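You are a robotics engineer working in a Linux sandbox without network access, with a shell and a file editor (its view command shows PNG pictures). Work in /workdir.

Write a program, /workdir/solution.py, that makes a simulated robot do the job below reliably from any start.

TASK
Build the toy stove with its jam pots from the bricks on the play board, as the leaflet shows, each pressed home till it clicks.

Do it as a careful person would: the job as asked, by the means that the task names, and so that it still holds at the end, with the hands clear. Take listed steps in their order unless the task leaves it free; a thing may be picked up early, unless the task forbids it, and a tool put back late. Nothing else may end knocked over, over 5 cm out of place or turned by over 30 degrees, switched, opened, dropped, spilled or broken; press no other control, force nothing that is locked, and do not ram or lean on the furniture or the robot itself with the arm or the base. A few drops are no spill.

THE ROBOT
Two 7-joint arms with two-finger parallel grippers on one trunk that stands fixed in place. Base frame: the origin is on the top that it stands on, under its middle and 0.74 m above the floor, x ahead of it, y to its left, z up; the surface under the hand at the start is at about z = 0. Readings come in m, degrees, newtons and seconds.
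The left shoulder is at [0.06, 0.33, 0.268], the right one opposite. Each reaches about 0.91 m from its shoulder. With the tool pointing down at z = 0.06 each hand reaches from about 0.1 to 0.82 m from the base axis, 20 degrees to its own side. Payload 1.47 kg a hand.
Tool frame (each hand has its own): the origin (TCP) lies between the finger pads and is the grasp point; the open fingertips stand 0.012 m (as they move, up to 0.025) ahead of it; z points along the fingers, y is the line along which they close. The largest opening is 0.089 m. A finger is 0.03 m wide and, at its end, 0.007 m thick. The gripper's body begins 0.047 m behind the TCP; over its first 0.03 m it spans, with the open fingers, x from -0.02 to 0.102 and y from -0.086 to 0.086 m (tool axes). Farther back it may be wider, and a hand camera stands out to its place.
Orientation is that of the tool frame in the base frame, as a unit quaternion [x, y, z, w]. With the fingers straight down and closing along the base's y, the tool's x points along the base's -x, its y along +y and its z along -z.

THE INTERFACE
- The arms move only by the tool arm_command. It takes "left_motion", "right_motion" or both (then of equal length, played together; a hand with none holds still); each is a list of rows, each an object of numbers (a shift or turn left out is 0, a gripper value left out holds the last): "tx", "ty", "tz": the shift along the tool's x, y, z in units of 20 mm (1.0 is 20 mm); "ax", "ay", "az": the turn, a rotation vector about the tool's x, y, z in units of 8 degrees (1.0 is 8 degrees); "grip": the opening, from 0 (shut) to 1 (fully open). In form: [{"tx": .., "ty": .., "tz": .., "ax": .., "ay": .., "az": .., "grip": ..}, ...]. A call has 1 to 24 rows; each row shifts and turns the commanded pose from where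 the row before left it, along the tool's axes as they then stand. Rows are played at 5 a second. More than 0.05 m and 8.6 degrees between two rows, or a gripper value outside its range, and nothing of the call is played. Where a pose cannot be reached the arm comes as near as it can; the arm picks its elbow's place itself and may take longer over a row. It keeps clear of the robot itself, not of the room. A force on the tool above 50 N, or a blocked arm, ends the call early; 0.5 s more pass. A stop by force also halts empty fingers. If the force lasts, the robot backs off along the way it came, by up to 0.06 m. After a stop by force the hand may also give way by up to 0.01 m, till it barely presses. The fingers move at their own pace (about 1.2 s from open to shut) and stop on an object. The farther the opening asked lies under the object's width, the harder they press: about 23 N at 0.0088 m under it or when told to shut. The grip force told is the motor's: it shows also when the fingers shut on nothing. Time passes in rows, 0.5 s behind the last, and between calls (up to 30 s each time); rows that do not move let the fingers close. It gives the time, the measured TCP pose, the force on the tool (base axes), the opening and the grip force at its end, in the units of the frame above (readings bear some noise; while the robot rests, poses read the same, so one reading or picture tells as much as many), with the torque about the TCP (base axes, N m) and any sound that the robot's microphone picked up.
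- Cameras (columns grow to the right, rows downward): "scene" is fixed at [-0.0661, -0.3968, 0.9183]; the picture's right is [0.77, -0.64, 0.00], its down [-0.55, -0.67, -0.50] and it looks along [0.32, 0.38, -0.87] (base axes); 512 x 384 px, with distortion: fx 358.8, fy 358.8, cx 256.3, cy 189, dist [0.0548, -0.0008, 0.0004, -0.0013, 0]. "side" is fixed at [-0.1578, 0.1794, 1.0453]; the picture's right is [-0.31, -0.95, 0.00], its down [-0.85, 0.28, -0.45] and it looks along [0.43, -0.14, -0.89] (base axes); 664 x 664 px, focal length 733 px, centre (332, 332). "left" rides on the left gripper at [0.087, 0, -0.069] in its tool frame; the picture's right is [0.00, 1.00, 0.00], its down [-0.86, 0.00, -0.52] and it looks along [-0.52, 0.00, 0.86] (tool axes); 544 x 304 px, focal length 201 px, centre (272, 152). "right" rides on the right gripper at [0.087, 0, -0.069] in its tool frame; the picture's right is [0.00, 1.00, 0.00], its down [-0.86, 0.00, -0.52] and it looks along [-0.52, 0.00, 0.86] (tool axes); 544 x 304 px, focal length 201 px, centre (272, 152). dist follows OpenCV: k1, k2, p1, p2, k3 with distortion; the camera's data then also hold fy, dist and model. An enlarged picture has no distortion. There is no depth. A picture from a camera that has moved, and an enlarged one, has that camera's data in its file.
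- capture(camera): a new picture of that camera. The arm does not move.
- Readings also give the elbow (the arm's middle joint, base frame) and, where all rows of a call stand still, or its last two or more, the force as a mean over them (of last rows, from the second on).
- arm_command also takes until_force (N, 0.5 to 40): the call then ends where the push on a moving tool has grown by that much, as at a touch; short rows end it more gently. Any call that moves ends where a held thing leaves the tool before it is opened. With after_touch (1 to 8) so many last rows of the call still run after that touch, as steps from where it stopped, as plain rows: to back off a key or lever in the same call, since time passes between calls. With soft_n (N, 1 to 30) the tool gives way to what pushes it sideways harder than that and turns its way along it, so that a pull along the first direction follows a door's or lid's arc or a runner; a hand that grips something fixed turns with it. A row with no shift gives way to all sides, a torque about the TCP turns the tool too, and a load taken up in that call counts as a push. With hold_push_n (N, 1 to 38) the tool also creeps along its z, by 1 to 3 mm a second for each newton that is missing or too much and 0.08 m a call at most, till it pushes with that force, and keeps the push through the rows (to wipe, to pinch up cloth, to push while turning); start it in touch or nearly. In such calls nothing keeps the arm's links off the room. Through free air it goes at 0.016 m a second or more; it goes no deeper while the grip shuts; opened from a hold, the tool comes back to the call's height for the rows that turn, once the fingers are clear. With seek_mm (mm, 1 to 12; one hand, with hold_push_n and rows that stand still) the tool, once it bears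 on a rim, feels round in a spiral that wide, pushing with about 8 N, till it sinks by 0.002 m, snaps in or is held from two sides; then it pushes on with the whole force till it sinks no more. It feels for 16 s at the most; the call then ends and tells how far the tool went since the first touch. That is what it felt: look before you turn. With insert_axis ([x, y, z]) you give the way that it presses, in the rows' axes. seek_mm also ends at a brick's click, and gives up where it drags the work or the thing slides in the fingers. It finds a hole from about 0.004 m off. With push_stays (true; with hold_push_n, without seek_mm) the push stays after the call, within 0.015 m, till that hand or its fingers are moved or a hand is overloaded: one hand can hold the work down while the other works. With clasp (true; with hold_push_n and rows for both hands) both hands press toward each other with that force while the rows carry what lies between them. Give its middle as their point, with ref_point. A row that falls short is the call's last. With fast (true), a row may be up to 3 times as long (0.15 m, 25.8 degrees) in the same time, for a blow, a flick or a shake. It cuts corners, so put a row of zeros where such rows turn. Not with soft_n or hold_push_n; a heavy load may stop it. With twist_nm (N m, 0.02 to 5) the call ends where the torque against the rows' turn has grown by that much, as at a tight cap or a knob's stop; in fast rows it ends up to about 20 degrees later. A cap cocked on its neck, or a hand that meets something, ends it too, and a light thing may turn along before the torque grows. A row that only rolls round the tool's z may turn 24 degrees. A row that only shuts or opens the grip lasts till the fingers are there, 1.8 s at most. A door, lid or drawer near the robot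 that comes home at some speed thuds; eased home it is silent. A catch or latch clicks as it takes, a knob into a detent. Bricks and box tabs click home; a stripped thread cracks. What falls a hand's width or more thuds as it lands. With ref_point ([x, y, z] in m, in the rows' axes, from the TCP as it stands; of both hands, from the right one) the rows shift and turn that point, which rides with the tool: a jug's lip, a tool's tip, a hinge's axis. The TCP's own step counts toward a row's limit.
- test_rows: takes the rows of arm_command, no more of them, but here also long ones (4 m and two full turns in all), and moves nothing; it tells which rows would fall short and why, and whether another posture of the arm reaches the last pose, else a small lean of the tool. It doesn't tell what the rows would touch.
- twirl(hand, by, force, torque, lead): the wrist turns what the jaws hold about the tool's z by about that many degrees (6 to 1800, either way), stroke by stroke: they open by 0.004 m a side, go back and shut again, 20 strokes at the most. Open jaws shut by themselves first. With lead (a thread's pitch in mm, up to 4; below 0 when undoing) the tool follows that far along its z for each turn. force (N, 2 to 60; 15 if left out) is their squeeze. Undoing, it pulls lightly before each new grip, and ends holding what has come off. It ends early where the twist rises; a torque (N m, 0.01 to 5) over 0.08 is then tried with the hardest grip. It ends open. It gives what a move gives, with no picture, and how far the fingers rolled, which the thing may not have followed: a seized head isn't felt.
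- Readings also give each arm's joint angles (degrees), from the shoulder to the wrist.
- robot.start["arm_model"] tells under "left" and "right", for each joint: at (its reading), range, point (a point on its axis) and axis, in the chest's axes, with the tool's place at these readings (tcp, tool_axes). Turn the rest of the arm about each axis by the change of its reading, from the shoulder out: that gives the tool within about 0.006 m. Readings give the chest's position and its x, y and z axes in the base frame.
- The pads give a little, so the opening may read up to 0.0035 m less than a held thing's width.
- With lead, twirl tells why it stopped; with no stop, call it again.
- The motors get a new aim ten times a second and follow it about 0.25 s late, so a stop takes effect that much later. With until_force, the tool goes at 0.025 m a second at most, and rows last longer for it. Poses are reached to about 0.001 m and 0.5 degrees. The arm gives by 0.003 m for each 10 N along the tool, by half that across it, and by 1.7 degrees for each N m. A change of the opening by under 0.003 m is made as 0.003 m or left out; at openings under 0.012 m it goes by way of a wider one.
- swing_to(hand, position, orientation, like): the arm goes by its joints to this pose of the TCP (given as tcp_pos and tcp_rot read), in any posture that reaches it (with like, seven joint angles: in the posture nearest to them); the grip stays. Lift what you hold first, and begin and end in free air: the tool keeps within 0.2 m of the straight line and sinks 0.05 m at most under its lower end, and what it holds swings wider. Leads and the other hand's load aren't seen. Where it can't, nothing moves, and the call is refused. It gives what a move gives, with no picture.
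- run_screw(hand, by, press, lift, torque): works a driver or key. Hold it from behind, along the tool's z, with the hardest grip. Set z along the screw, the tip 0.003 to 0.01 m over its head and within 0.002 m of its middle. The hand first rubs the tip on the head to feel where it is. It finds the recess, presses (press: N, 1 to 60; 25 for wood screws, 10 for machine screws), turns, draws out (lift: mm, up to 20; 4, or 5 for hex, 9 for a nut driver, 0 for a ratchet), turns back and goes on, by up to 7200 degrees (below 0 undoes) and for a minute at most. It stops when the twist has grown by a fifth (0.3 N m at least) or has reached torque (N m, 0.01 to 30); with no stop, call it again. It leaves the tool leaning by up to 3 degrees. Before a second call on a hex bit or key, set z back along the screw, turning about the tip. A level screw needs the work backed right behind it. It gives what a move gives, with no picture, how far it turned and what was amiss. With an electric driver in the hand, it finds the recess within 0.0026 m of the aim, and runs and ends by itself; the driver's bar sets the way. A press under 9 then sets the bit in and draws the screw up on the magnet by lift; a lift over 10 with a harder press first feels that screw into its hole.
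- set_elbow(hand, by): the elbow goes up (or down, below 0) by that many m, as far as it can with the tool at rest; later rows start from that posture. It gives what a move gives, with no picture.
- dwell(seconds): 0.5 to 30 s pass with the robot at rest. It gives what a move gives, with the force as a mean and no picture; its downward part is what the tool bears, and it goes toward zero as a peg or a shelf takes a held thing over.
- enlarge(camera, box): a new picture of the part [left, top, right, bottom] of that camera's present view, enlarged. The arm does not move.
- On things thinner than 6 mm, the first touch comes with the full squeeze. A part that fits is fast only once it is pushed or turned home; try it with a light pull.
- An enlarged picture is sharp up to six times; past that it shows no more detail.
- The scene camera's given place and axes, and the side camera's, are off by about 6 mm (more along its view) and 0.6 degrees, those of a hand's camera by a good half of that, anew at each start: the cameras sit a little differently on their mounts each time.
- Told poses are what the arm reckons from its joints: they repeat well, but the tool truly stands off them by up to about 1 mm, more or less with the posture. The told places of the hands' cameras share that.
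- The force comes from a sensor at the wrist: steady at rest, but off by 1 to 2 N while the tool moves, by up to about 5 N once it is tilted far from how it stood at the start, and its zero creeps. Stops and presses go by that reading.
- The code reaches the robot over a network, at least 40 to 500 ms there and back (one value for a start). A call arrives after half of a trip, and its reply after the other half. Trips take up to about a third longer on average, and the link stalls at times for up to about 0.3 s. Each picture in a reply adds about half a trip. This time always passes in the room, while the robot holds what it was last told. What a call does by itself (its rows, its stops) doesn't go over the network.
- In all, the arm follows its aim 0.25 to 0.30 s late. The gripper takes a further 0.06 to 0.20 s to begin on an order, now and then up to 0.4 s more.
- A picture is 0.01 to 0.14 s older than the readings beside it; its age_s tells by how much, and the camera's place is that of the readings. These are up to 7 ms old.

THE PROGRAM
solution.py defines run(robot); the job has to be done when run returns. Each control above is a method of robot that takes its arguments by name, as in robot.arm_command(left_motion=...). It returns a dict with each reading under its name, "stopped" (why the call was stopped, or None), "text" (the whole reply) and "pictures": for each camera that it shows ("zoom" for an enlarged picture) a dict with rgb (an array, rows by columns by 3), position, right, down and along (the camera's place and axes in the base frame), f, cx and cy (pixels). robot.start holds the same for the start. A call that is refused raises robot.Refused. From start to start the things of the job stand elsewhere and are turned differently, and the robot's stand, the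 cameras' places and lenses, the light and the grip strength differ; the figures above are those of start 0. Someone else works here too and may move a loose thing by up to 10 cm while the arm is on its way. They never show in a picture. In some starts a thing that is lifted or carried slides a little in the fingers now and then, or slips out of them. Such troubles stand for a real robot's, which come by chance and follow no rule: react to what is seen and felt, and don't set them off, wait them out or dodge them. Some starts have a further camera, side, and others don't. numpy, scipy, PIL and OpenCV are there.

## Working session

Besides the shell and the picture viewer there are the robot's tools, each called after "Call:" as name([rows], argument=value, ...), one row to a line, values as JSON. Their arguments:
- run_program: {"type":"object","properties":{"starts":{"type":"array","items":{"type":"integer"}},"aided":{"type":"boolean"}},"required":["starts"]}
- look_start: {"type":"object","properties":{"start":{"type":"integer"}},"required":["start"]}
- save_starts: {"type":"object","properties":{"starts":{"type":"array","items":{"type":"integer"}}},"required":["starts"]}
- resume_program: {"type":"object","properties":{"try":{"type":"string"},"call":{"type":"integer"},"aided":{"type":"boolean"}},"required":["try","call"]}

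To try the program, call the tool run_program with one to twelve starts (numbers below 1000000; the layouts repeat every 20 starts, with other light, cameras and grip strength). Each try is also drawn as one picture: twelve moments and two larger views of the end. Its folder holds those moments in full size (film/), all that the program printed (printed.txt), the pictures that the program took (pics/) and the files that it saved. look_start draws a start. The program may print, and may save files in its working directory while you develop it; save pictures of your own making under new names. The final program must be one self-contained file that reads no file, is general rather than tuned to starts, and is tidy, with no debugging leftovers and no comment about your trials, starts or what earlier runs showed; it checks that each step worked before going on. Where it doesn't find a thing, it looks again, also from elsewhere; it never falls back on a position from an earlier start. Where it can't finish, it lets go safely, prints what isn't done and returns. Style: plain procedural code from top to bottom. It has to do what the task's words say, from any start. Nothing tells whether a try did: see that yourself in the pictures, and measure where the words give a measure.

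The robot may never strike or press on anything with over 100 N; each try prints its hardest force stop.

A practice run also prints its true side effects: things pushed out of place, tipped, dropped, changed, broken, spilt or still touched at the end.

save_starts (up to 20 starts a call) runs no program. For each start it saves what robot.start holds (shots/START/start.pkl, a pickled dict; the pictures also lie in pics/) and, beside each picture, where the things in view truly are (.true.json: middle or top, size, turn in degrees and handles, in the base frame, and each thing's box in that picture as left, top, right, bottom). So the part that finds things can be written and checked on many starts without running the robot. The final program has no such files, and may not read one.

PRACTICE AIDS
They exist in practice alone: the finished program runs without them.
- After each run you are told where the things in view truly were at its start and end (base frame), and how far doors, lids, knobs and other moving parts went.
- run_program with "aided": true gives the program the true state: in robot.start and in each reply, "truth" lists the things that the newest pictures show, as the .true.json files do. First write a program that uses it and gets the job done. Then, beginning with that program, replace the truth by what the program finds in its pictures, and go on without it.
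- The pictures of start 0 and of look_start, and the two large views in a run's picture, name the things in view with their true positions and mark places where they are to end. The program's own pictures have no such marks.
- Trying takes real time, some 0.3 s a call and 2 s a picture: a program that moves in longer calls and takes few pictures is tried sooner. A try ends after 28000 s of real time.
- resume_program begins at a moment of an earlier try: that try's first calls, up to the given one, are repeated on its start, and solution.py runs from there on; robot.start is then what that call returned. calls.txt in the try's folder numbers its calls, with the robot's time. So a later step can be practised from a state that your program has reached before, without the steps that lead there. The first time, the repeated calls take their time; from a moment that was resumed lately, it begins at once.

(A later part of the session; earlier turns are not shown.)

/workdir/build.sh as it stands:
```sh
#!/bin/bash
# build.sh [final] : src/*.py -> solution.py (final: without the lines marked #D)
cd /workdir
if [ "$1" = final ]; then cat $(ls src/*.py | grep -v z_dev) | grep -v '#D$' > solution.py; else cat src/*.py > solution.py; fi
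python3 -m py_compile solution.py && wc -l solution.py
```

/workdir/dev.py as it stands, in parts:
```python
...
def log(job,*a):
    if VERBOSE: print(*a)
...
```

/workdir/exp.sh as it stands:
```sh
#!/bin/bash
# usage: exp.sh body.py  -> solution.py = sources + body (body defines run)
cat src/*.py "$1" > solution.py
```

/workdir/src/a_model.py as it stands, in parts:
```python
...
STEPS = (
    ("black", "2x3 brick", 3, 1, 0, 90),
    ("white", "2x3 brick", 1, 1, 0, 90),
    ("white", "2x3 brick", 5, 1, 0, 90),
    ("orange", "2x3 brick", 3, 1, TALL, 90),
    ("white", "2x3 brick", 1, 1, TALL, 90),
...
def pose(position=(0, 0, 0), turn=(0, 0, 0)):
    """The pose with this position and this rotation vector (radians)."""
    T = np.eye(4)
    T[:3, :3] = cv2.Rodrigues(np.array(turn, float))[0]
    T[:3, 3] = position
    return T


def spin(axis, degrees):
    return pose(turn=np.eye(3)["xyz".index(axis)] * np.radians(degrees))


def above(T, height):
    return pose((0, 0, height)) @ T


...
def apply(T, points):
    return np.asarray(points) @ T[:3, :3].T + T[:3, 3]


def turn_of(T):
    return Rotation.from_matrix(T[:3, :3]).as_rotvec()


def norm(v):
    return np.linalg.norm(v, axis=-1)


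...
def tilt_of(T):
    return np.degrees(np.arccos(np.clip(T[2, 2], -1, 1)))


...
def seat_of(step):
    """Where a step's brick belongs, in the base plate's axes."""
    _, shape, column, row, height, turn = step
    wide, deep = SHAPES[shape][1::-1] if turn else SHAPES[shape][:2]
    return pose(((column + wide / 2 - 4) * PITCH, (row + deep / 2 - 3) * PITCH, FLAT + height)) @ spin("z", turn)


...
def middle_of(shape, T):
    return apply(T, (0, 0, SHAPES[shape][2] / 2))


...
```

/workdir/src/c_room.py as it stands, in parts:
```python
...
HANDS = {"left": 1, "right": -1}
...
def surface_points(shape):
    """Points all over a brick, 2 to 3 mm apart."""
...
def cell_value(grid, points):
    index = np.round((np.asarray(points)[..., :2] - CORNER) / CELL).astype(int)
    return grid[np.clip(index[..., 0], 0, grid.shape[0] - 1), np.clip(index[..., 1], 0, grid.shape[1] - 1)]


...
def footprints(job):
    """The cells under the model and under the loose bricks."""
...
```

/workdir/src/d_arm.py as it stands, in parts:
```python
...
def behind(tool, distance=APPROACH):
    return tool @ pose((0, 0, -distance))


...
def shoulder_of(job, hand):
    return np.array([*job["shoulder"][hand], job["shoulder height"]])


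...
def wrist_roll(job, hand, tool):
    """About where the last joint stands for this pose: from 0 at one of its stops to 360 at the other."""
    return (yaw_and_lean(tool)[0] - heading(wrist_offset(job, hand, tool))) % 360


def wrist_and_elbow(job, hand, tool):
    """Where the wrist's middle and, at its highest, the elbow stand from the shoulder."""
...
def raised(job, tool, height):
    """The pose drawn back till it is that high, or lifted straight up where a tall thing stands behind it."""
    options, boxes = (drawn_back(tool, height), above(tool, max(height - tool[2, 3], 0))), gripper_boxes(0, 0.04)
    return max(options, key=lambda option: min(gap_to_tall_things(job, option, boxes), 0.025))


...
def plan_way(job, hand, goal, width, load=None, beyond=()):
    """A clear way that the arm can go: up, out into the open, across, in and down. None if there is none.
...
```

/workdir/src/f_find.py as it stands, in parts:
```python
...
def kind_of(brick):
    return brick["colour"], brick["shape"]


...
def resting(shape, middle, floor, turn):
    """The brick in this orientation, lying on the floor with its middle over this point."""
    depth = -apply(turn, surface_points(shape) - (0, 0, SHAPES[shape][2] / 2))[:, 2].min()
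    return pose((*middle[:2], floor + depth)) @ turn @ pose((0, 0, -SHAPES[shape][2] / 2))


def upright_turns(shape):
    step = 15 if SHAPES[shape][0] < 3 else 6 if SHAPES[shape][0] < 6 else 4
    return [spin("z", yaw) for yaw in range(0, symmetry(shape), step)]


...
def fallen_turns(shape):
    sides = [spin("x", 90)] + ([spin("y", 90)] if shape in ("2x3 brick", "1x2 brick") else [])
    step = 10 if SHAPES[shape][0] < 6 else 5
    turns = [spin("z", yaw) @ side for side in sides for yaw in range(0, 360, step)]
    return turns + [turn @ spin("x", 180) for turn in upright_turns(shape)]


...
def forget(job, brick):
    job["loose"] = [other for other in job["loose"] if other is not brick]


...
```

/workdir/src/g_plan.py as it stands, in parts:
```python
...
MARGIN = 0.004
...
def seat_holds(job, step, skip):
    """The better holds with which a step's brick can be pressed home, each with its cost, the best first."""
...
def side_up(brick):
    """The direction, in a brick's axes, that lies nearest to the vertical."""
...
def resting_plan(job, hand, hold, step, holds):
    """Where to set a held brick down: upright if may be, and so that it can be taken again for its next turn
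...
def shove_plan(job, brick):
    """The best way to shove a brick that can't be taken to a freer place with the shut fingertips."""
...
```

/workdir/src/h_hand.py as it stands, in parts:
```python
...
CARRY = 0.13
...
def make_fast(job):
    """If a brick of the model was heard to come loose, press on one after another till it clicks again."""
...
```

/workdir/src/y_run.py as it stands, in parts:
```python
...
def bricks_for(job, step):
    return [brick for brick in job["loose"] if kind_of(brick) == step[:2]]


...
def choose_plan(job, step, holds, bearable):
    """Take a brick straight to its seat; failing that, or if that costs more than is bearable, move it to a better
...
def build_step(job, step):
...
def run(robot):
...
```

```bash
cd /workdir && cat > e6.py <<'EOF'

def _run(robot):
    job = pickle.load(open("/workdir/runs/036_start91/job14.pkl", "rb"))
    job.update(pickle.load(open("/workdir/runs/036_start91/views/135.pkl", "rb"))["job"])
    job.update(robot=robot, read=robot.start, busy="left", used=[])
    job["loose"] = [b for b in job["loose"] if b["colour"] != "yellow"]
    for step in STEPS[13:]:
        log(job, "STEP", len(job["model"]), step)
        if not build_step(job, step):
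            print("FAILED"); return
        job["model"].append((step[1], seat_of(step)))
        make_fast(job)
    print("done")
EOF
./exp.sh e6.py
cat > simfall.py <<'EOF'
from dev import *
import dev
dev.VERBOSE=False
class R:
    class Refused(Exception): pass
    def test_rows(self,**k): return {'text':'ok'}
def setpose(job,hand,T):
    job['read'][hand+'_tcp_pos']=list(T[:3,3]); job['read'][hand+'_tcp_rot']=list(Rotation.from_matrix(T[:3,:3]).as_quat())
    job['read'][hand+'_elbow']=list(wrist_and_elbow(job,hand,T)[1]+shoulder_of(job,hand))
    j=list(job['read'][hand+'_joint angles']); j[6]=(wrist_roll(job,hand,T)-180)*job['roll sense'][hand]; job['read'][hand+'_joint angles']=j
def settle(job,shape,T,rng):
    up=side_up({'shape':shape,'T':T}); up=np.array(up,float); w=T[:3,:3]@up
    ax=np.cross(w,(0,0,1)); T=pose(turn=ax*np.arccos(np.clip(w[2]/norm(w),-1,1))/(norm(ax)+1e-12))@pose(turn=turn_of(T))
    return T
def noisy(job,shape,middle,turn,rng):
    turn=spin('z',rng.normal()*1.0)@turn
    if tilt_of(turn)>3: turn=pose(turn=np.radians(1.2)*rng.normal(size=3))@turn
    m=np.array(middle[:2])+rng.normal(size=2)*0.001
    return resting(shape,m,float(cell_value(job['floor'],m)),turn)
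def episode(run,n,seed):
    rng=np.random.default_rng(seed)
    job=pickle.load(open(f'runs/{run}/job{n:02d}.pkl','rb')); job['robot']=R(); job['read']=dict(job['read']); job['tried'],job['used']=[],[]
    step=STEPS[n-1]; shape=step[1]
    own=bricks_for(job,step); job['loose']=[b for b in job['loose'] if kind_of(b)!=step[:2]]
    turns=fallen_turns(shape)+upright_turns(shape)[::2]
    if shape in('3x3 plate','round plate'): turns=[t for t in turns if abs(t[2,2])>0.7]
    for _ in range(1000):
        spot=job['plate'][:2,3]+rng.normal(size=2)*(0.12,0.2); turn=turns[rng.integers(len(turns))]
        T=noisy(job,shape,spot,turn,rng); pts=apply(T,surface_points(shape))
        if spot[0]>0.0 and spot[0]<job['plate'][0,3]+0.3 and cell_value(job['room'],pts).min()>0.008 and not cell_value(footprints(job),pts).any() and np.ptp(cell_value(job['floor'],pts))==0: break
    job['loose'].append({'colour':step[0],'shape':shape,'T':T,'merit':.8,'light':0})
    out=['%s %d seed %d %s at %s t%.0f room %.0f:'%(run[4:],n,seed,shape,np.round(middle_of(shape,T)[:2],3),tilt_of(T),1000*cell_value(job['room'],pts).min())]
    bearable=7.5
    for k in range(20):
        bricks=bricks_for(job,step); holds=seat_holds(job,step,bricks); plan=choose_plan(job,step,holds,bearable)
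        for h in HANDS: setpose(job,h,job['parking'][h])
        if plan is None:
            job['tried']=[]; seat=job['plate']@seat_of(step)
            b=min(bricks if holds else job['loose'],key=lambda brick:norm((brick['T']-seat)[:3,3])); sp=shove_plan(job,b)
            if sp is None: out.append('NOSHOVE'); 
            else:
                ok=plan_way(job,sp['hand'],sp['way'][0],0.03,None,sp['way'][1:]); out.append('shove' if ok else 'shove-noway')
                if ok: b['T']=pose(sp['ahead'])@b['T']; b['T']=noisy(job,b['shape'],middle_of(b['shape'],b['T']),settle(job,b['shape'],b['T'],rng),rng)
            if out[-3:]==['NOSHOVE']*3 or out[-3:]==['shove-noway']*3: return False,out
            continue
        hand,hold=plan['hand'],dict(plan['hold'],colour=plan['brick']['colour'])
        if plan_way(job,hand,behind(plan['tool']),hold['width']+2*MARGIN,None,[plan['tool']]) is None:
            job['tried'].append((hand,plan['tool'])); out.append('noway'); continue
        job['busy']=hand; forget(job,plan['brick']); bearable+=3
        if plan['placing'] is not None: out.append('%s d%.0f'%(hand[0],plan['cost'])); return True,out
        out.append('%s R%.0f'%(hand[0],plan['cost'])); setpose(job,hand,raised(job,plan['tool'],CARRY)); job['read'][hand+'_gripper_width']=hold['width']
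        for _ in range(6):
            rest=resting_plan(job,hand,hold,step,holds if step[:2]==kind_of(hold) else ())
            if rest is None: break
            if plan_way(job,hand,above(rest['tool'],0.025),hold['width'],hold,[rest['tool']]): break
            job['tried'].append((hand,rest['tool'])); out.append('rnoway'); rest=None
        if rest is None: out.append('NOREST'); T=job['parking'][hand]@hold['H']
        else: T=rest['tool']@hold['H']
        job['used'].append(T[:2,3]); sh=hold['shape']
        job['loose'].append({'colour':hold['colour'],'shape':sh,'T':noisy(job,sh,middle_of(sh,T),settle(job,sh,T,rng),rng),'merit':.8,'light':0})
    return False,out
if __name__=='__main__':
    import os
    if len(sys.argv)==4:
        print(*episode(sys.argv[1],int(sys.argv[2]),int(sys.argv[3]))); sys.exit()
    runs=[r for r in sorted(os.listdir('runs')) if r[:3] in('035','036')]
    for seed in range(int(sys.argv[1]),int(sys.argv[2])):
        rng=np.random.default_rng(seed+10**6); run=runs[rng.integers(len(runs))]; n=int(rng.integers(1,17))
        if not os.path.exists(f'runs/{run}/job{n:02d}.pkl'): continue
        t=time.time(); ok,out=episode(run,n,seed)
        print('OK  ' if ok else 'FAIL',*out,'%.0fs'%(time.time()-t),flush=True)
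EOF
(OMP_NUM_THREADS=1 timeout 1500 python3 simfall.py 0 200 > /tmp/sf0.txt 2>&1 &)
```

```text
(no output)
```

Call:
resume_program(try="036_start91", call=640)

```text
start 91: the program ran to its end; ended at 1359 s after 139 calls; force stops 0; side effects: none; picture: runs/037_start91/film.png
truly, at the start (base frame, m): green base plate middle [0.228, 0.209, 0.011], turned -88.0 degrees; black two-by-three brick middle [0.224, 0.615, 0.012], turned -169.0 degrees; white two-by-three brick middle [0.463, 0.49, 0.015], turned 101.0 degrees; white two-by-three brick middle [0.239, 0.35, 0.018], turned -101.0 degrees; orange two-by-three brick middle [0.399, 0.252, 0.018], turned 75.0 degrees; white two-by-three brick middle [0.393, 0.143, 0.018], turned -121.0 degrees; white two-by-three brick middle [0.458, 0.412, 0.016], turned 176.0 degrees; dark grey three-by-three building plate middle [0.407, -0.064, 0.011], turned -145.0 degrees; dark grey three-by-three building plate middle [0.079, 0.131, 0.005], turned -87.0 degrees; white one-by-six brick middle [0.253, 0.063, 0.018], turned 75.0 degrees; purple round brick middle [0.111, -0.087, 0.012], turned -111.0 degrees; blue round brick middle [0.312, 0.479, 0.018], turned -39.0 degrees; red round plate middle [0.192, -0.122, 0.011], turned -23.0 degrees; blue round brick middle [0.34, 0.558, 0.015], turned 7.0 degrees; yellow one-by-two brick middle [0.17, 0.406, 0.018], turned -167.0 degrees; black round plate middle [0.158, -0.011, 0.011], turned 169.0 degrees
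truly, at the end (base frame, m): green base plate middle [0.228, 0.208, 0.011], turned -88.0 degrees; black two-by-three brick middle [0.22, 0.208, 0.024], turned -178.0 degrees; white two-by-three brick middle [0.221, 0.176, 0.024], turned 2.0 degrees; white two-by-three brick middle [0.219, 0.24, 0.043], turned 2.0 degrees; orange two-by-three brick middle [0.22, 0.208, 0.043], turned 2.0 degrees; white two-by-three brick middle [0.219, 0.24, 0.024], turned -178.0 degrees; white two-by-three brick middle [0.221, 0.176, 0.043], turned 2.0 degrees; dark grey three-by-three building plate middle [0.219, 0.232, 0.056], turned 2.0 degrees; dark grey three-by-three building plate middle [0.221, 0.184, 0.056], turned 2.0 degrees; white one-by-six brick middle [0.236, 0.208, 0.069], turned 92.0 degrees; purple round brick middle [0.211, 0.239, 0.069], turned -88.0 degrees; blue round brick middle [0.213, 0.175, 0.088], turned -178.0 degrees; red round plate middle [0.211, 0.239, 0.082], turned -178.0 degrees; blue round brick middle [0.213, 0.175, 0.069], turned -178.0 degrees; yellow one-by-two brick middle [0.236, 0.208, 0.088], turned -88.0 degrees; black round plate middle [0.213, 0.175, 0.101], turned -178.0 degrees
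done
```

```bash
cd /workdir && ./build.sh; python3 rep.py 037_start91 | cut -c1-300; wc -l /tmp/sf0.txt; grep -c ^OK /tmp/sf0.txt; grep -v ^OK /tmp/sf0.txt | cut -c1-260; echo; awk 'NF>22' /tmp/sf0.txt | grep ^OK | cut -c1-240
```

```text
2388 solution.py
== 037_start91

1113.3 14 yellow 1x2 brick: [l R 11.0] [l d 4.3] e0.4 click@13 p0.4(q.85)
1204.0 15 black round pla: [r d 3.9] e0.4 click@26 p-0.4(q.64)
1259.4 16 red small rou: [l d 5.2] short short short NOWAY [r d 5.9] e0.4 SEEK click@13 p0.3(q.76)
197 /tmp/sf0.txt
195
FAIL start46 7 seed 26 3x3 plate at [ 0.045 -0.443] t178 room 24: NOSHOVE NOSHOVE NOSHOVE 134s
FAIL start88 13 seed 197 round brick at [0.058 0.069] t90 room 22: shove shove shove-noway shove-noway shove-noway 191s

OK   start48 13 seed 40 round brick at [ 0.141 -0.206] t91 room 69: r R11 r R38 r R7 r d2 6s
OK   start54 8 seed 45 3x3 plate at [ 0.107 -0.182] t179 room 66: r R65 r R37 l R8 l d4 3s
OK   start46 16 seed 58 small round brick at [0.207 0.177] t179 room 144: r R64 l R38 r R11 r d5 17s
OK   start64 7 seed 132 3x3 plate at [ 0.034 -0.179] t178 room 68: r R38 rnoway rnoway rnoway r R8 l d6 6s
```

```bash
cd /workdir && cp -r src src_037 && ls && wc -l src/*.py && ls runs | tail -20
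```

```text
__pycache__
build.sh
chk.py
dev.py
e1.py
e2.py
e3.py
e4.py
e5.py
e6.py
ed.py
elb.py
exp
exp.sh
fk.py
lg.sh
mc.py
mk.sh
montage.py
p.py
pics
presses.py
rep.py
runs
shots
show.py
showmap.py
simfall.py
simplan.py
solution.py
src
src_016
src_022
src_028
src_030
src_033
src_035
src_037
src_bak1
start0
t1.py
t10.py
t11.py
t12.py
t2.py
t3.py
t4.py
t5.py
t6.py
t7.py
t8.py
t9.py
tones.pkl
tools_rect.py
truth.json
unused.py
v
   234 src/a_model.py
   142 src/b_fit.py
   160 src/c_room.py
   301 src/d_arm.py
   234 src/e_look.py
   423 src/f_find.py
   272 src/g_plan.py
   382 src/h_hand.py
   191 src/y_run.py
    49 src/z_dev.py
  2388 total
035_start49
035_start50
035_start52
035_start53
035_start54
035_start55
035_start56
036_start57
036_start58
036_start59
036_start60
036_start61
036_start62
036_start63
036_start64
036_start65
036_start68
036_start88
036_start91
037_start91
```

```bash
cd /workdir && cat src/g_plan.py src/y_run.py
```

```text
# ---------------------------------------------------------------- choosing how to hold a brick
# A hold is a shape, its pose H in the tool's axes and its width between the fingers.

GIVE = 0.003
MARGIN = 0.004
WIDEST = 0.075
TURN_COST = 30
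SHOVE = 0.035


def by_cost(options):
    """The (cost, option) pairs that are possible at all, the cheapest first."""
    return sorted((pair for pair in options if pair[0] < np.inf), key=lambda pair: pair[0])


def cheapest(options, surcharge):
    """The option of least cost, from (cost, option) pairs and a further cost that is slow to work out."""
    least, best = np.inf, None
    for cost, option in by_cost(options):
        if cost >= least:
            break
        cost += surcharge(option)
        if cost < least:
            least, best = cost, option
    return best and dict(best, cost=least)


def shortfall(gap, least, ample):
    """A cost that grows as a gap shrinks below what is ample."""
    return np.inf if gap < least else 3 * max((ample - gap) / (ample - least), 0) ** 2


def closing_frames(shape, up, step):
    """Axes, within the brick's, whose z is the side that lies up and whose y is a line to close along."""
    is_round = SHAPES[shape][3]
    if np.abs(up).argmax() == 2:
        frame, step = spin("x", 0 if up[2] > 0 else 180), step if is_round else 90
    else:
        frame, step = spin("z", heading(up) if is_round else 90 * round(heading(up) / 90)) @ spin("y", 90), 90
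    return [frame @ spin("z", yaw) for yaw in range(0, 360, step)]


def holds_on(shape, frames, pitches, offsets):
    """Holds that bite well enough, each with its cost. The tool is pitched about the closing line and offset
    across it, and the fingertips end a little above the brick's underside or above studs there."""
    for frame in frames:
        points = apply(inverse(frame), surface_points(shape))
        low, high = points.min(0), points.max(0)
        middle, width = (low + high) / 2, high[1] - low[1]
        faces = points[points[:, 1] < low[1] + 0.0002], points[points[:, 1] > high[1] - 0.0002]
        lifts = [lift + max(high[2] - low[2] - 0.032, 0) for lift in (0.0013, 0.0045, 0.008, 0.0105)]
        for pitch, offset, lift in product(pitches if width < WIDEST else (), offsets, lifts):
            height = low[2] + lift + FINGER_HALF * abs(np.sin(np.radians(pitch)))
            tips = pose((middle[0] + offset, middle[1], height)) @ spin("y", 180 + pitch)
            x, _, z = zip(*[apply(inverse(tips), face).T for face in faces])
            bite = min(np.minimum(-z[k], FINGER_HALF - np.abs(x[k])).max() for k in (0, 1))
            if bite > 0.003:
                H = inverse(behind(frame @ tips, tip_reach(width - GIVE)))
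                cost = 0.02 / min(bite, 0.011) + abs(pitch) / 12 + 50 * abs(offset) + 0.002 / (lift + 0.003)
                yield cost, {"shape": shape, "H": H, "width": width}


def boxes_round(hold):
    return gripper_boxes(hold["width"] - GIVE, hold["width"] + 2 * MARGIN)


def seat_obstacles(job, step, skip=()):
    """Points that the gripper could meet at a step's seat, in the seat's axes."""
    seat = job["plate"] @ seat_of(step)
    points = apply(inverse(seat), obstacle_points(job, seat[:3, 3], skip))
    under = (np.abs(points[:, :2]) < half_size(step[1])[:2]).all(1) & (points[:, 2] < STUD_H + 0.0005)
    return points[(points[:, 2] > 0.0005) & ~under]


def seat_holds(job, step, skip):
    """The better holds with which a step's brick can be pressed home, each with its cost, the best first."""
    shape, points, holds = step[1], seat_obstacles(job, step, skip), []
    if (np.abs(points - (0, 0, SHAPES[shape][2] / 2)) < half_size(shape) - 0.001).all(1).any():
        return []
    for frame, pitch in product(closing_frames(shape, (0, 0, 1), 15), (0, -10, 10)):
        options = []
        for cost, hold in holds_on(shape, [frame], [pitch], np.arange(-3, 4) * 0.0025):
            gap = gap_to_points(inverse(hold["H"]), boxes_round(hold), points)
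            options.append((cost + shortfall(gap, 0.0018, 0.004), hold))
        holds += by_cost(options)[:3 if pitch else 6]
    seat, eye = job["plate"] @ seat_of(step), job["mount"]["left"][:3, 3]
    holds = by_cost((cost + 2.5 * share_hidden(job, shape, seat, apply(seat @ inverse(hold["H"]), eye)), hold)
                    for cost, hold in holds)
    return [(cost, hold) for cost, hold in holds if cost < holds[0][0] + 3]


def effort(job, hand, tool, spare=0):
    """What it costs this hand to work at a pose, with the other one parked. Poses that failed are shunned."""
    failures = [inverse(T) @ tool for by, T in job["tried"] if by == hand and norm((T - tool)[:3, 3]) < 0.03]
    if any(norm(turn_of(change)) < 0.3 for change in failures):
        return np.inf
    tips, wrist, camera = apply(tool, [(0, 0, 0), (0, 0, -WRIST), (0.1, 0, -0.1)])[:, :2]
    parked, shoulder = job["parking"][other_hand(hand)][:2, 3], job["shoulder"][other_hand(hand)]
    cost = shortfall(min(norm(tips - parked), norm(wrist - parked)), 0.2, 0.3)
    cost += shortfall(min(norm(wrist - shoulder), norm(camera - shoulder) + 0.03), 0.165, 0.25)
    return cost + strain(job, hand, tool, spare) + 2 * len(failures) + 0.1 * (hand != job["busy"])


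def crowding(job, tool, hold, obstacles):
    """What it costs to open or shut the fingers round a brick at a pose."""
    boxes = boxes_round(hold)
    if gap_to_floor(job, tool, boxes) < 0.0006 or lowest_of(tool, boxes[1:]) < BOARD + 0.004:
        return np.inf
    cost = shortfall(min(gap_to_tall_things(job, T, boxes) for T in (tool, behind(tool))), 0.003, 0.025)
    return cost if cost == np.inf else cost + shortfall(gap_to_points(tool, boxes, obstacles), 0.0015, 0.008)


def best_pick(job, options):
    obstacles = {}

    def surcharge(plan):
        brick = plan["brick"]
        if id(brick) not in obstacles:
            obstacles[id(brick)] = obstacle_points(job, brick["T"][:3, 3], [brick])
        cost = crowding(job, plan["tool"], plan["hold"], obstacles[id(brick)])
        if cost < np.inf and norm(brick["T"][:2, 3] - job["plate"][:2, 3]) < 0.12:
            eye = eye_of(job, plan["hand"], behind(plan["tool"]))
            cost += 12 * max(share_hidden(job, brick["shape"], brick["T"], eye) - 0.1, 0)
        return cost

    return cheapest(options, surcharge)


def direct_plan(job, step, bricks, holds):
    """The best way to take one of these bricks so that the same hand can press it home; None if there is none."""
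    options, seat = [], job["plate"] @ seat_of(step)
    for (cost, hold), hand in product(holds, HANDS):
        placing = inverse(hold["H"])
        cost += effort(job, hand, seat @ placing, SPARE)
        for brick, turn in product(bricks if cost < np.inf else (), range(0, 360, symmetry(step[1]))):
            if tilt_of(brick["T"]) < 30:
                tool = brick["T"] @ spin("z", turn) @ placing
                plan = {"hand": hand, "brick": brick, "tool": tool, "placing": placing, "seating cost": cost,
                        "hold": dict(hold, H=inverse(tool) @ brick["T"])}
                options.append((cost + effort(job, hand, tool), plan))
    return best_pick(job, options)


def turns_needed(shape, up):
    """How many quarter turns, each with a new grip, set a brick upright that lies with this side up."""
    if abs(up[2]) > 0.7:
        return 0 if up[2] > 0 else 2
    return 1 if 2 * np.abs(np.cross(up, (0, 0, 1))) @ half_size(shape) < WIDEST else 2


def ways_to_rest(hold, fall=0.0045):
    """The tool's poses, each with its cost, that stand a held brick at the origin or let it fall there a little."""
    shape, H = hold["shape"], hold["H"]
    across = np.cross(H[1, :3], (0, 0, 1))
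    sides = [across / (norm(across) + 1e-9)] if SHAPES[shape][3] else list(np.eye(3)[:2])
    for side, sign in product(sides + [np.array([0, 0, 1])], (1, -1)):
        up = sign * H[:3, :3] @ side
        if up[2] < -0.48 and abs(up[1]) < 0.3:
            tool = downward((0, 0, 0), 0)
            axis = np.cross(tool[:3, :3] @ up, (0, 0, 1))
            tool = pose(turn=axis * np.arccos(min(-up[2], 1)) / (norm(axis) + 1e-12)) @ tool
            middle = middle_of(shape, tool @ H)
            tool = pose((-middle[0], -middle[1], -apply(tool @ H, surface_points(shape))[:, 2].min())) @ tool
            boxes = boxes_round(hold)
            drop = max(0.001 - lowest_of(tool, boxes[:1]), 0.0105 - lowest_of(tool, boxes[1:]), 0)
            if drop < fall:
                yield TURN_COST * turns_needed(shape, sign * side) + 600 * drop, pose((0, 0, drop)) @ tool


def side_up(brick):
    """The direction, in a brick's axes, that lies nearest to the vertical."""
    up = brick["T"][2, :3]
    if np.abs(up).argmax() == 2:
        return 0, 0, np.sign(up[2])
    step = 5 if SHAPES[brick["shape"]][3] else 90
    return tuple(np.round(spin("z", step * round(heading(up) / step))[:3, 0], 3))


@lru_cache
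def relay_holds(shape, up):
    """The holds on a brick that lies with this side up. Their cost includes that of the turns still needed after."""
    reach, pitches = max(half_size(shape).max(), 0.016), (0, -12, 12, -24, 24, -35, 35, -45, 45, -55, 55)
    holds = holds_on(shape, closing_frames(shape, up, 30), pitches, np.linspace(-reach, reach, 9))
    if turns_needed(shape, up) == 0:
        return by_cost(holds)
    return by_cost((cost + min([np.inf] + [rest for rest, _ in ways_to_rest(hold)]), hold) for cost, hold in holds)


def relay_plan(job, bricks, must_turn=False):
    """The best way to take one of these bricks only to set it down, upright or nearer to that, in the open."""
    options = []
    for brick, hand in product(bricks, HANDS):
        limit = TURN_COST * turns_needed(brick["shape"], side_up(brick)) if must_turn else np.inf
        for cost, hold in relay_holds(brick["shape"], side_up(brick)):
            if cost < limit:
                tool = brick["T"] @ inverse(hold["H"])
                options.append((cost + effort(job, hand, tool),
                                {"hand": hand, "brick": brick, "tool": tool, "placing": None, "hold": dict(hold)}))
    return best_pick(job, options)


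def free_spots(job, shape):
    """Places on even, bare ground with room for a brick and the fingers, the nearest to the model first.
    Those that were tried or used in this step are left out."""
    taken = footprints(job) | (job["room"] < 0.05) | (job["slant of bare"] > 1.5)
    taken |= cv2.morphologyEx(np.uint8(job["floor"] > 0), cv2.MORPH_GRADIENT, disc(1)) > 0
    clear = ndimage.distance_transform_edt(~taken) * CELL > norm(half_size(shape)[:2]) + 0.02
    for place in [T[:2, 3] for _, T in job["tried"]] + job["used"]:
        clear &= norm(CELLS - place) > 0.05
    spots = CELLS[::8, ::8][clear[::8, ::8]]
    return spots[np.argsort(norm(spots - job["plate"][:2, 3] - (0.1, 0)))][:60]


def resting_plan(job, hand, hold, step, holds):
    """Where to set a held brick down: upright if may be, and so that it can be taken again for its next turn
    or, with one of these holds, for the step."""
    options = []
    ways = list(ways_to_rest(hold)) or ways_to_rest(hold, 0.015)
    for (cost, tool), spot, yaw in product(ways, free_spots(job, hold["shape"]), range(0, 360, 30)):
        tool = pose((*spot, cell_value(job["floor"], spot))) @ spin("z", yaw) @ tool
        cost += effort(job, hand, tool, SPARE) + 4 * norm(spot - job["plate"][:2, 3] - (0.1, 0))
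        options.append((cost, {"tool": tool}))

    def surcharge(option):
        tool = option["tool"]
        brick = {"shape": hold["shape"], "T": tool @ hold["H"]}
        cost = crowding(job, tool, hold, obstacle_points(job, tool[:3, 3]))
        if cost == np.inf or not holds:
            return cost
        if tilt_of(brick["T"]) < 30:
            return cost + (0 if direct_plan(job, step, [brick], holds[:8]) else 10)
        turn = relay_plan(job, [brick], must_turn=True)
        return cost + (min(turn["cost"] - relay_holds(hold["shape"], side_up(brick))[0][0], 8) if turn else 10)

    return cheapest(by_cost(options)[:150], surcharge)


def shove_plan(job, brick):
    """The best way to shove a brick that can't be taken to a freer place with the shut fingertips."""
    own, boxes, options = apply(brick["T"], surface_points(brick["shape"])), gripper_boxes(0, 0), []
    middle, obstacles = own.mean(0), obstacle_points(job, brick["T"][:3, 3], [brick])
    solids = [(T, half - 0.002, False) for T, half, _ in (body_solid(*part) for part in all_parts(job, [brick]))]
    heights = np.linspace(own[:, 2].min() + 0.002, own[:, 2].max() - 0.004, 4) - middle[2]
    tools = []
    for yaw, pitch, aside, height in product(range(0, 360, 30), (0, -15, 15), np.arange(-2, 3) * 0.008, heights):
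        tips = downward((0, aside, height), yaw) @ spin("y", pitch)
        tools.append((abs(pitch) / 15 + 80 * (abs(aside) + height), behind(tips, tip_reach(0))))
    for way in range(0, 360, 30):
        axes = pose(middle, turn_of(job["plate"])) @ spin("z", way)
        ahead = SHOVE * axes[:3, 0]
        if not any(in_solids(own + share * ahead, solids).any() for share in (0.3, 0.6, 1)):
            free = min(norm(obstacles - middle - ahead).min(initial=0.05), cell_value(job["room"], middle + ahead))
            options += [(cost - 80 * free, {"tool": axes @ tool, "ahead": ahead}) for cost, tool in tools]

    def blocked(tool):
        return gap_to_floor(job, tool, boxes) < 0.001 or gap_to_points(tool, boxes, obstacles[::2]) < 0.002

    def surcharge(plan):
        tool, ahead = plan["tool"], plan["ahead"]
        if gap_to_points(above(tool, 0.002), boxes[:1], own) > 0 or blocked(tool):
            return np.inf
        while gap_to_points(tool, boxes, own) < 0.003:
            tool = pose(-0.1 * ahead) @ tool
        plan["way"] = way = [above(tool, 0.04), tool, pose(ahead) @ tool]
        if any(blocked(tool) for tool in subdivide(way, 0.008)[::-1]):
            return np.inf
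        cost, plan["hand"] = min((max(effort(job, hand, tool) for tool in way), hand) for hand in HANDS)
        return cost + shortfall(min(gap_to_tall_things(job, tool, boxes) for tool in way), 0.003, 0.02)

    return cheapest(options, surcharge)


# ---------------------------------------------------------------- the job


def new_job(robot):
    """All that is known about the robot, the room and the work."""
    start, grid = robot.start, CELLS.shape[:2]
    job = {
        "robot": robot,
        "read": start,                            # the latest readings
        "shoulder": {},                           # by hand: the place of its shoulder on the table
        "shoulder height": start["chest position"][2],
        "roll sense": {},                         # by hand: the sense in which its last joint counts
        "parking": {},                            # by hand: where it waits
        "mount": {},                              # by hand: its camera's pose in the tool's axes, as told
        "correction": {},                         # by hand: how its camera really sits against that
        "lens": {},
        "tones": {},                              # by hand: how its camera shows the board and the table
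        "plate": spin("z", -90),                  # the base plate's pose, with its long side across at first
        "centre": np.array([0.28, 0.0]),          # the middle of the work
        "board": np.zeros(grid, bool),            # cells seen to belong to the play board
        "cleared": np.zeros(grid, bool),          # cells seen bare in the present search
        "slant of seen": np.full(grid, np.inf),   # for each cell, the least slant of a view that took it in
        "slant of bare": np.full(grid, np.inf),   # and of one that showed it bare
        "model": [("base plate", np.eye(4))],     # the shapes built in, with their poses on the plate
        "loose": [],                              # the bricks found lying about
        "held": {},                               # by hand: its hold
        "busy": None,                             # the hand that worked last
        "clicks": 0,
        "given up": 0,                            # how many bricks the last search didn't find
        "last seen": None,                        # where a lost brick was
        "tried": [],                              # hands and poses that failed in this step
        "used": [],                               # places where a brick was set down in this step
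    }
    for hand in HANDS:
        arm, view = start["arm_model"][hand], make_view(start["pictures"][hand])
        job["shoulder"][hand] = np.add(arm["point"][0], start["chest position"])[:2]
        job["roll sense"][hand] = -np.sign(np.dot(arm["axis"][6], arm["tool_axes"][2]))
        job["mount"][hand] = inverse(tool_pose(job, hand)) @ view["T"]
        job["lens"][hand] = {key: view[key] for key in ("f", "centre", "size")}
        job["correction"][hand] = np.eye(4)
    update_room(job)
    return job


def stand_aside(job, hand):
    side = HANDS[hand]
    goal = parking_pose(job, hand, side * (PARKED + max(side * job["centre"][1], 0)))
    return arrived(job, hand, goal) or sweep(job, hand, goal)


def look_behind(job, hand):
    """A thing that stands at this side hides the ground on its near side from the lookouts: look from there, too."""
    side, lens = HANDS[hand], pose((-job["mount"][hand][0, 3], 0, 0))
    options = []
    for x, yaw in product((0, 0.02, 0.04), range(0, 106, 15)):
        tool = downward((*job["centre"] + (x - 0.085, 0.42 * side), LOOKOUT), side * yaw) @ lens
        options.append((strain(job, hand, tool, 0.005) + 100 * x + abs(yaw - 90) / 60, tool))
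    if cell_value(job["room"], job["centre"] + (0, 0.5 * side)) < 0.03:
        if any(sweep(job, hand, tool) for _, tool in by_cost(options)[:3]):
            glance(job, hand)


def get_ready(job):
    """With each hand in turn: find the base plate, calibrate the camera on it, and look over that side."""
    for hand, side in HANDS.items():
        for shift, yaw in ((0.03, 90), (-0.08, 0), (0.15, 90), (0.03, 0), (-0.2, 90)):
            stand_aside(job, other_hand(hand))
            place = np.array([0.29, job["centre"][1] + side * shift, LOOKOUT])
            sweep(job, hand, downward(pushed_out(job, hand, place), side * yaw), OPENING)
            if spot_plate(job, hand):
                job["centre"] = job["plate"][:2, 3]
                stand_aside(job, other_hand(hand))
                if calibrate(job, hand):
                    break
        else:
            return False
        for distance in (0.03, 0.25, 0.5):
            place = np.array([0.31, job["centre"][1] + side * distance, LOOKOUT])
            if sweep(job, hand, downward(pushed_out(job, hand, place), side * 90)):
                glance(job, hand)
        look_behind(job, hand)
        job["busy"] = hand
    for hand, side in HANDS.items():
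        job["parking"][hand] = in_the_open(job, hand, parking_pose(job, hand, job["centre"][1] + side * PARKED))
    return True


def bricks_for(job, step):
    return [brick for brick in job["loose"] if kind_of(brick) == step[:2]]


def in_the_way(job, step, bricks):
    """The other loose bricks that lie close to these or to the step's seat."""
    places = [brick["T"][:2, 3] for brick in bricks] + [(job["plate"] @ seat_of(step))[:2, 3]]
    return [brick for brick in job["loose"]
            if kind_of(brick) != step[:2] and norm(places - brick["T"][:2, 3]).min() < 0.08]


def choose_plan(job, step, holds, bearable):
    """Take a brick straight to its seat; failing that, or if that costs more than is bearable, move it to a better
    place; failing that move what hinders it."""
    bricks = bricks_for(job, step)
    plan = direct_plan(job, step, bricks, holds)
    if holds and (plan is None or plan["cost"] > bearable):
        relay = relay_plan(job, bricks)
        if plan is None or (relay and relay["cost"] + plan["seating cost"] - 2 < plan["cost"]):
            plan = relay
    return plan or relay_plan(job, in_the_way(job, step, bricks))


def find_bricks(job, step):
    """Look for the bricks that have got lost. If the step's own stays missing, doubt what is known: first about the
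    bricks of its shape, then about all."""
    if len(missing(job)) > job["given up"]:
        job["cleared"][:] = False
        hunt(job, lambda: len(missing(job)) <= job["given up"])
    for doubted in ([step[1]], SHAPES):
        if not bricks_for(job, step):
            job["cleared"][:] = False
            job["loose"] = [brick for brick in job["loose"] if brick["shape"] not in doubted and brick["merit"] > SURE]
            if hunt(job, lambda: bricks_for(job, step)):
                hunt(job, lambda: len(missing(job)) <= job["given up"])
    job["given up"] = len(missing(job))
    return bricks_for(job, step)


def build_step(job, step):
    job["tried"], job["used"], bearable = [], [], 7.5
    for _ in range(20):
        if not find_bricks(job, step):
            return False
        holds = seat_holds(job, step, bricks_for(job, step))
        plan = choose_plan(job, step, holds, bearable)
        if plan is None:
            log(job, "no plan")  #D
            job["tried"], seat = [], job["plate"] @ seat_of(step)
            stuck = bricks_for(job, step) if holds else job["loose"]
            shove(job, min(stuck, key=lambda brick: norm((brick["T"] - seat)[:3, 3])))
            continue
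        hand = plan["hand"]
        log(job, "plan", hand, "direct" if plan["placing"] is not None else "RELAY", plan["brick"]["colour"], "cost %.2f" % plan["cost"], "tool", fmt(plan["tool"]), "H", fmt(plan["hold"]["H"]))  #D
        if not pick_up(job, plan):
            off = inverse(job["plate"] @ seat_of(step)) @ plan["brick"]["T"]
            if norm(off[:3, 3]) < 0.006 and tilt_of(off) < 8 and press_home(job, hand, step):
                return True
            continue
        bearable += 3
        if plan["placing"] is not None and fit_on(job, hand, step, plan["placing"]):
            return True
        if hand in job["held"]:
            put_down(job, hand, step, holds)
        if hand in job["held"]:
            log(job, "LOST")  #D
            print("Slipped out of the fingers:", *kind_of(job["held"].pop(hand)))
            job["last seen"] = tool_pose(job, hand)[:3, 3]
            move(job, hand, [raised(job, tool_pose(job, hand), 0.15)])
    return False


def build(job):
    if not get_ready(job):
        print("The base plate was not found.")
        return
    hunt(job, lambda: not missing(job))
    job["given up"] = len(missing(job))
    log(job, "MISSING", missing(job), len(job["loose"]))  #D
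    pickle.dump({k: v for k, v in job.items() if k != "robot"}, open("job.pkl", "wb"))  #D
    for step in STEPS:
        log(job, "STEP", len(job["model"]), step)  #D
        pickle.dump({k: v for k, v in job.items() if k != "robot"}, open("job%02d.pkl" % len(job["model"]), "wb"))  #D
        if not build_step(job, step):
            return
        job["model"].append((step[1], seat_of(step)))
        make_fast(job)


def run(robot):
    job = new_job(robot)
    try:
        build(job)
    except robot.Refused as refusal:
        print("The robot refused a call:", refusal)
    for hand in list(job["held"]):
        put_down(job, hand, STEPS[len(job["model"]) - 1], ())
    for hand in HANDS:
        park(job, hand)
    print(len(job["model"]) - 1, "of", len(STEPS), "bricks are built in.")
    for kind in kinds_left(job):
        print("Not built in:", *kind)
```

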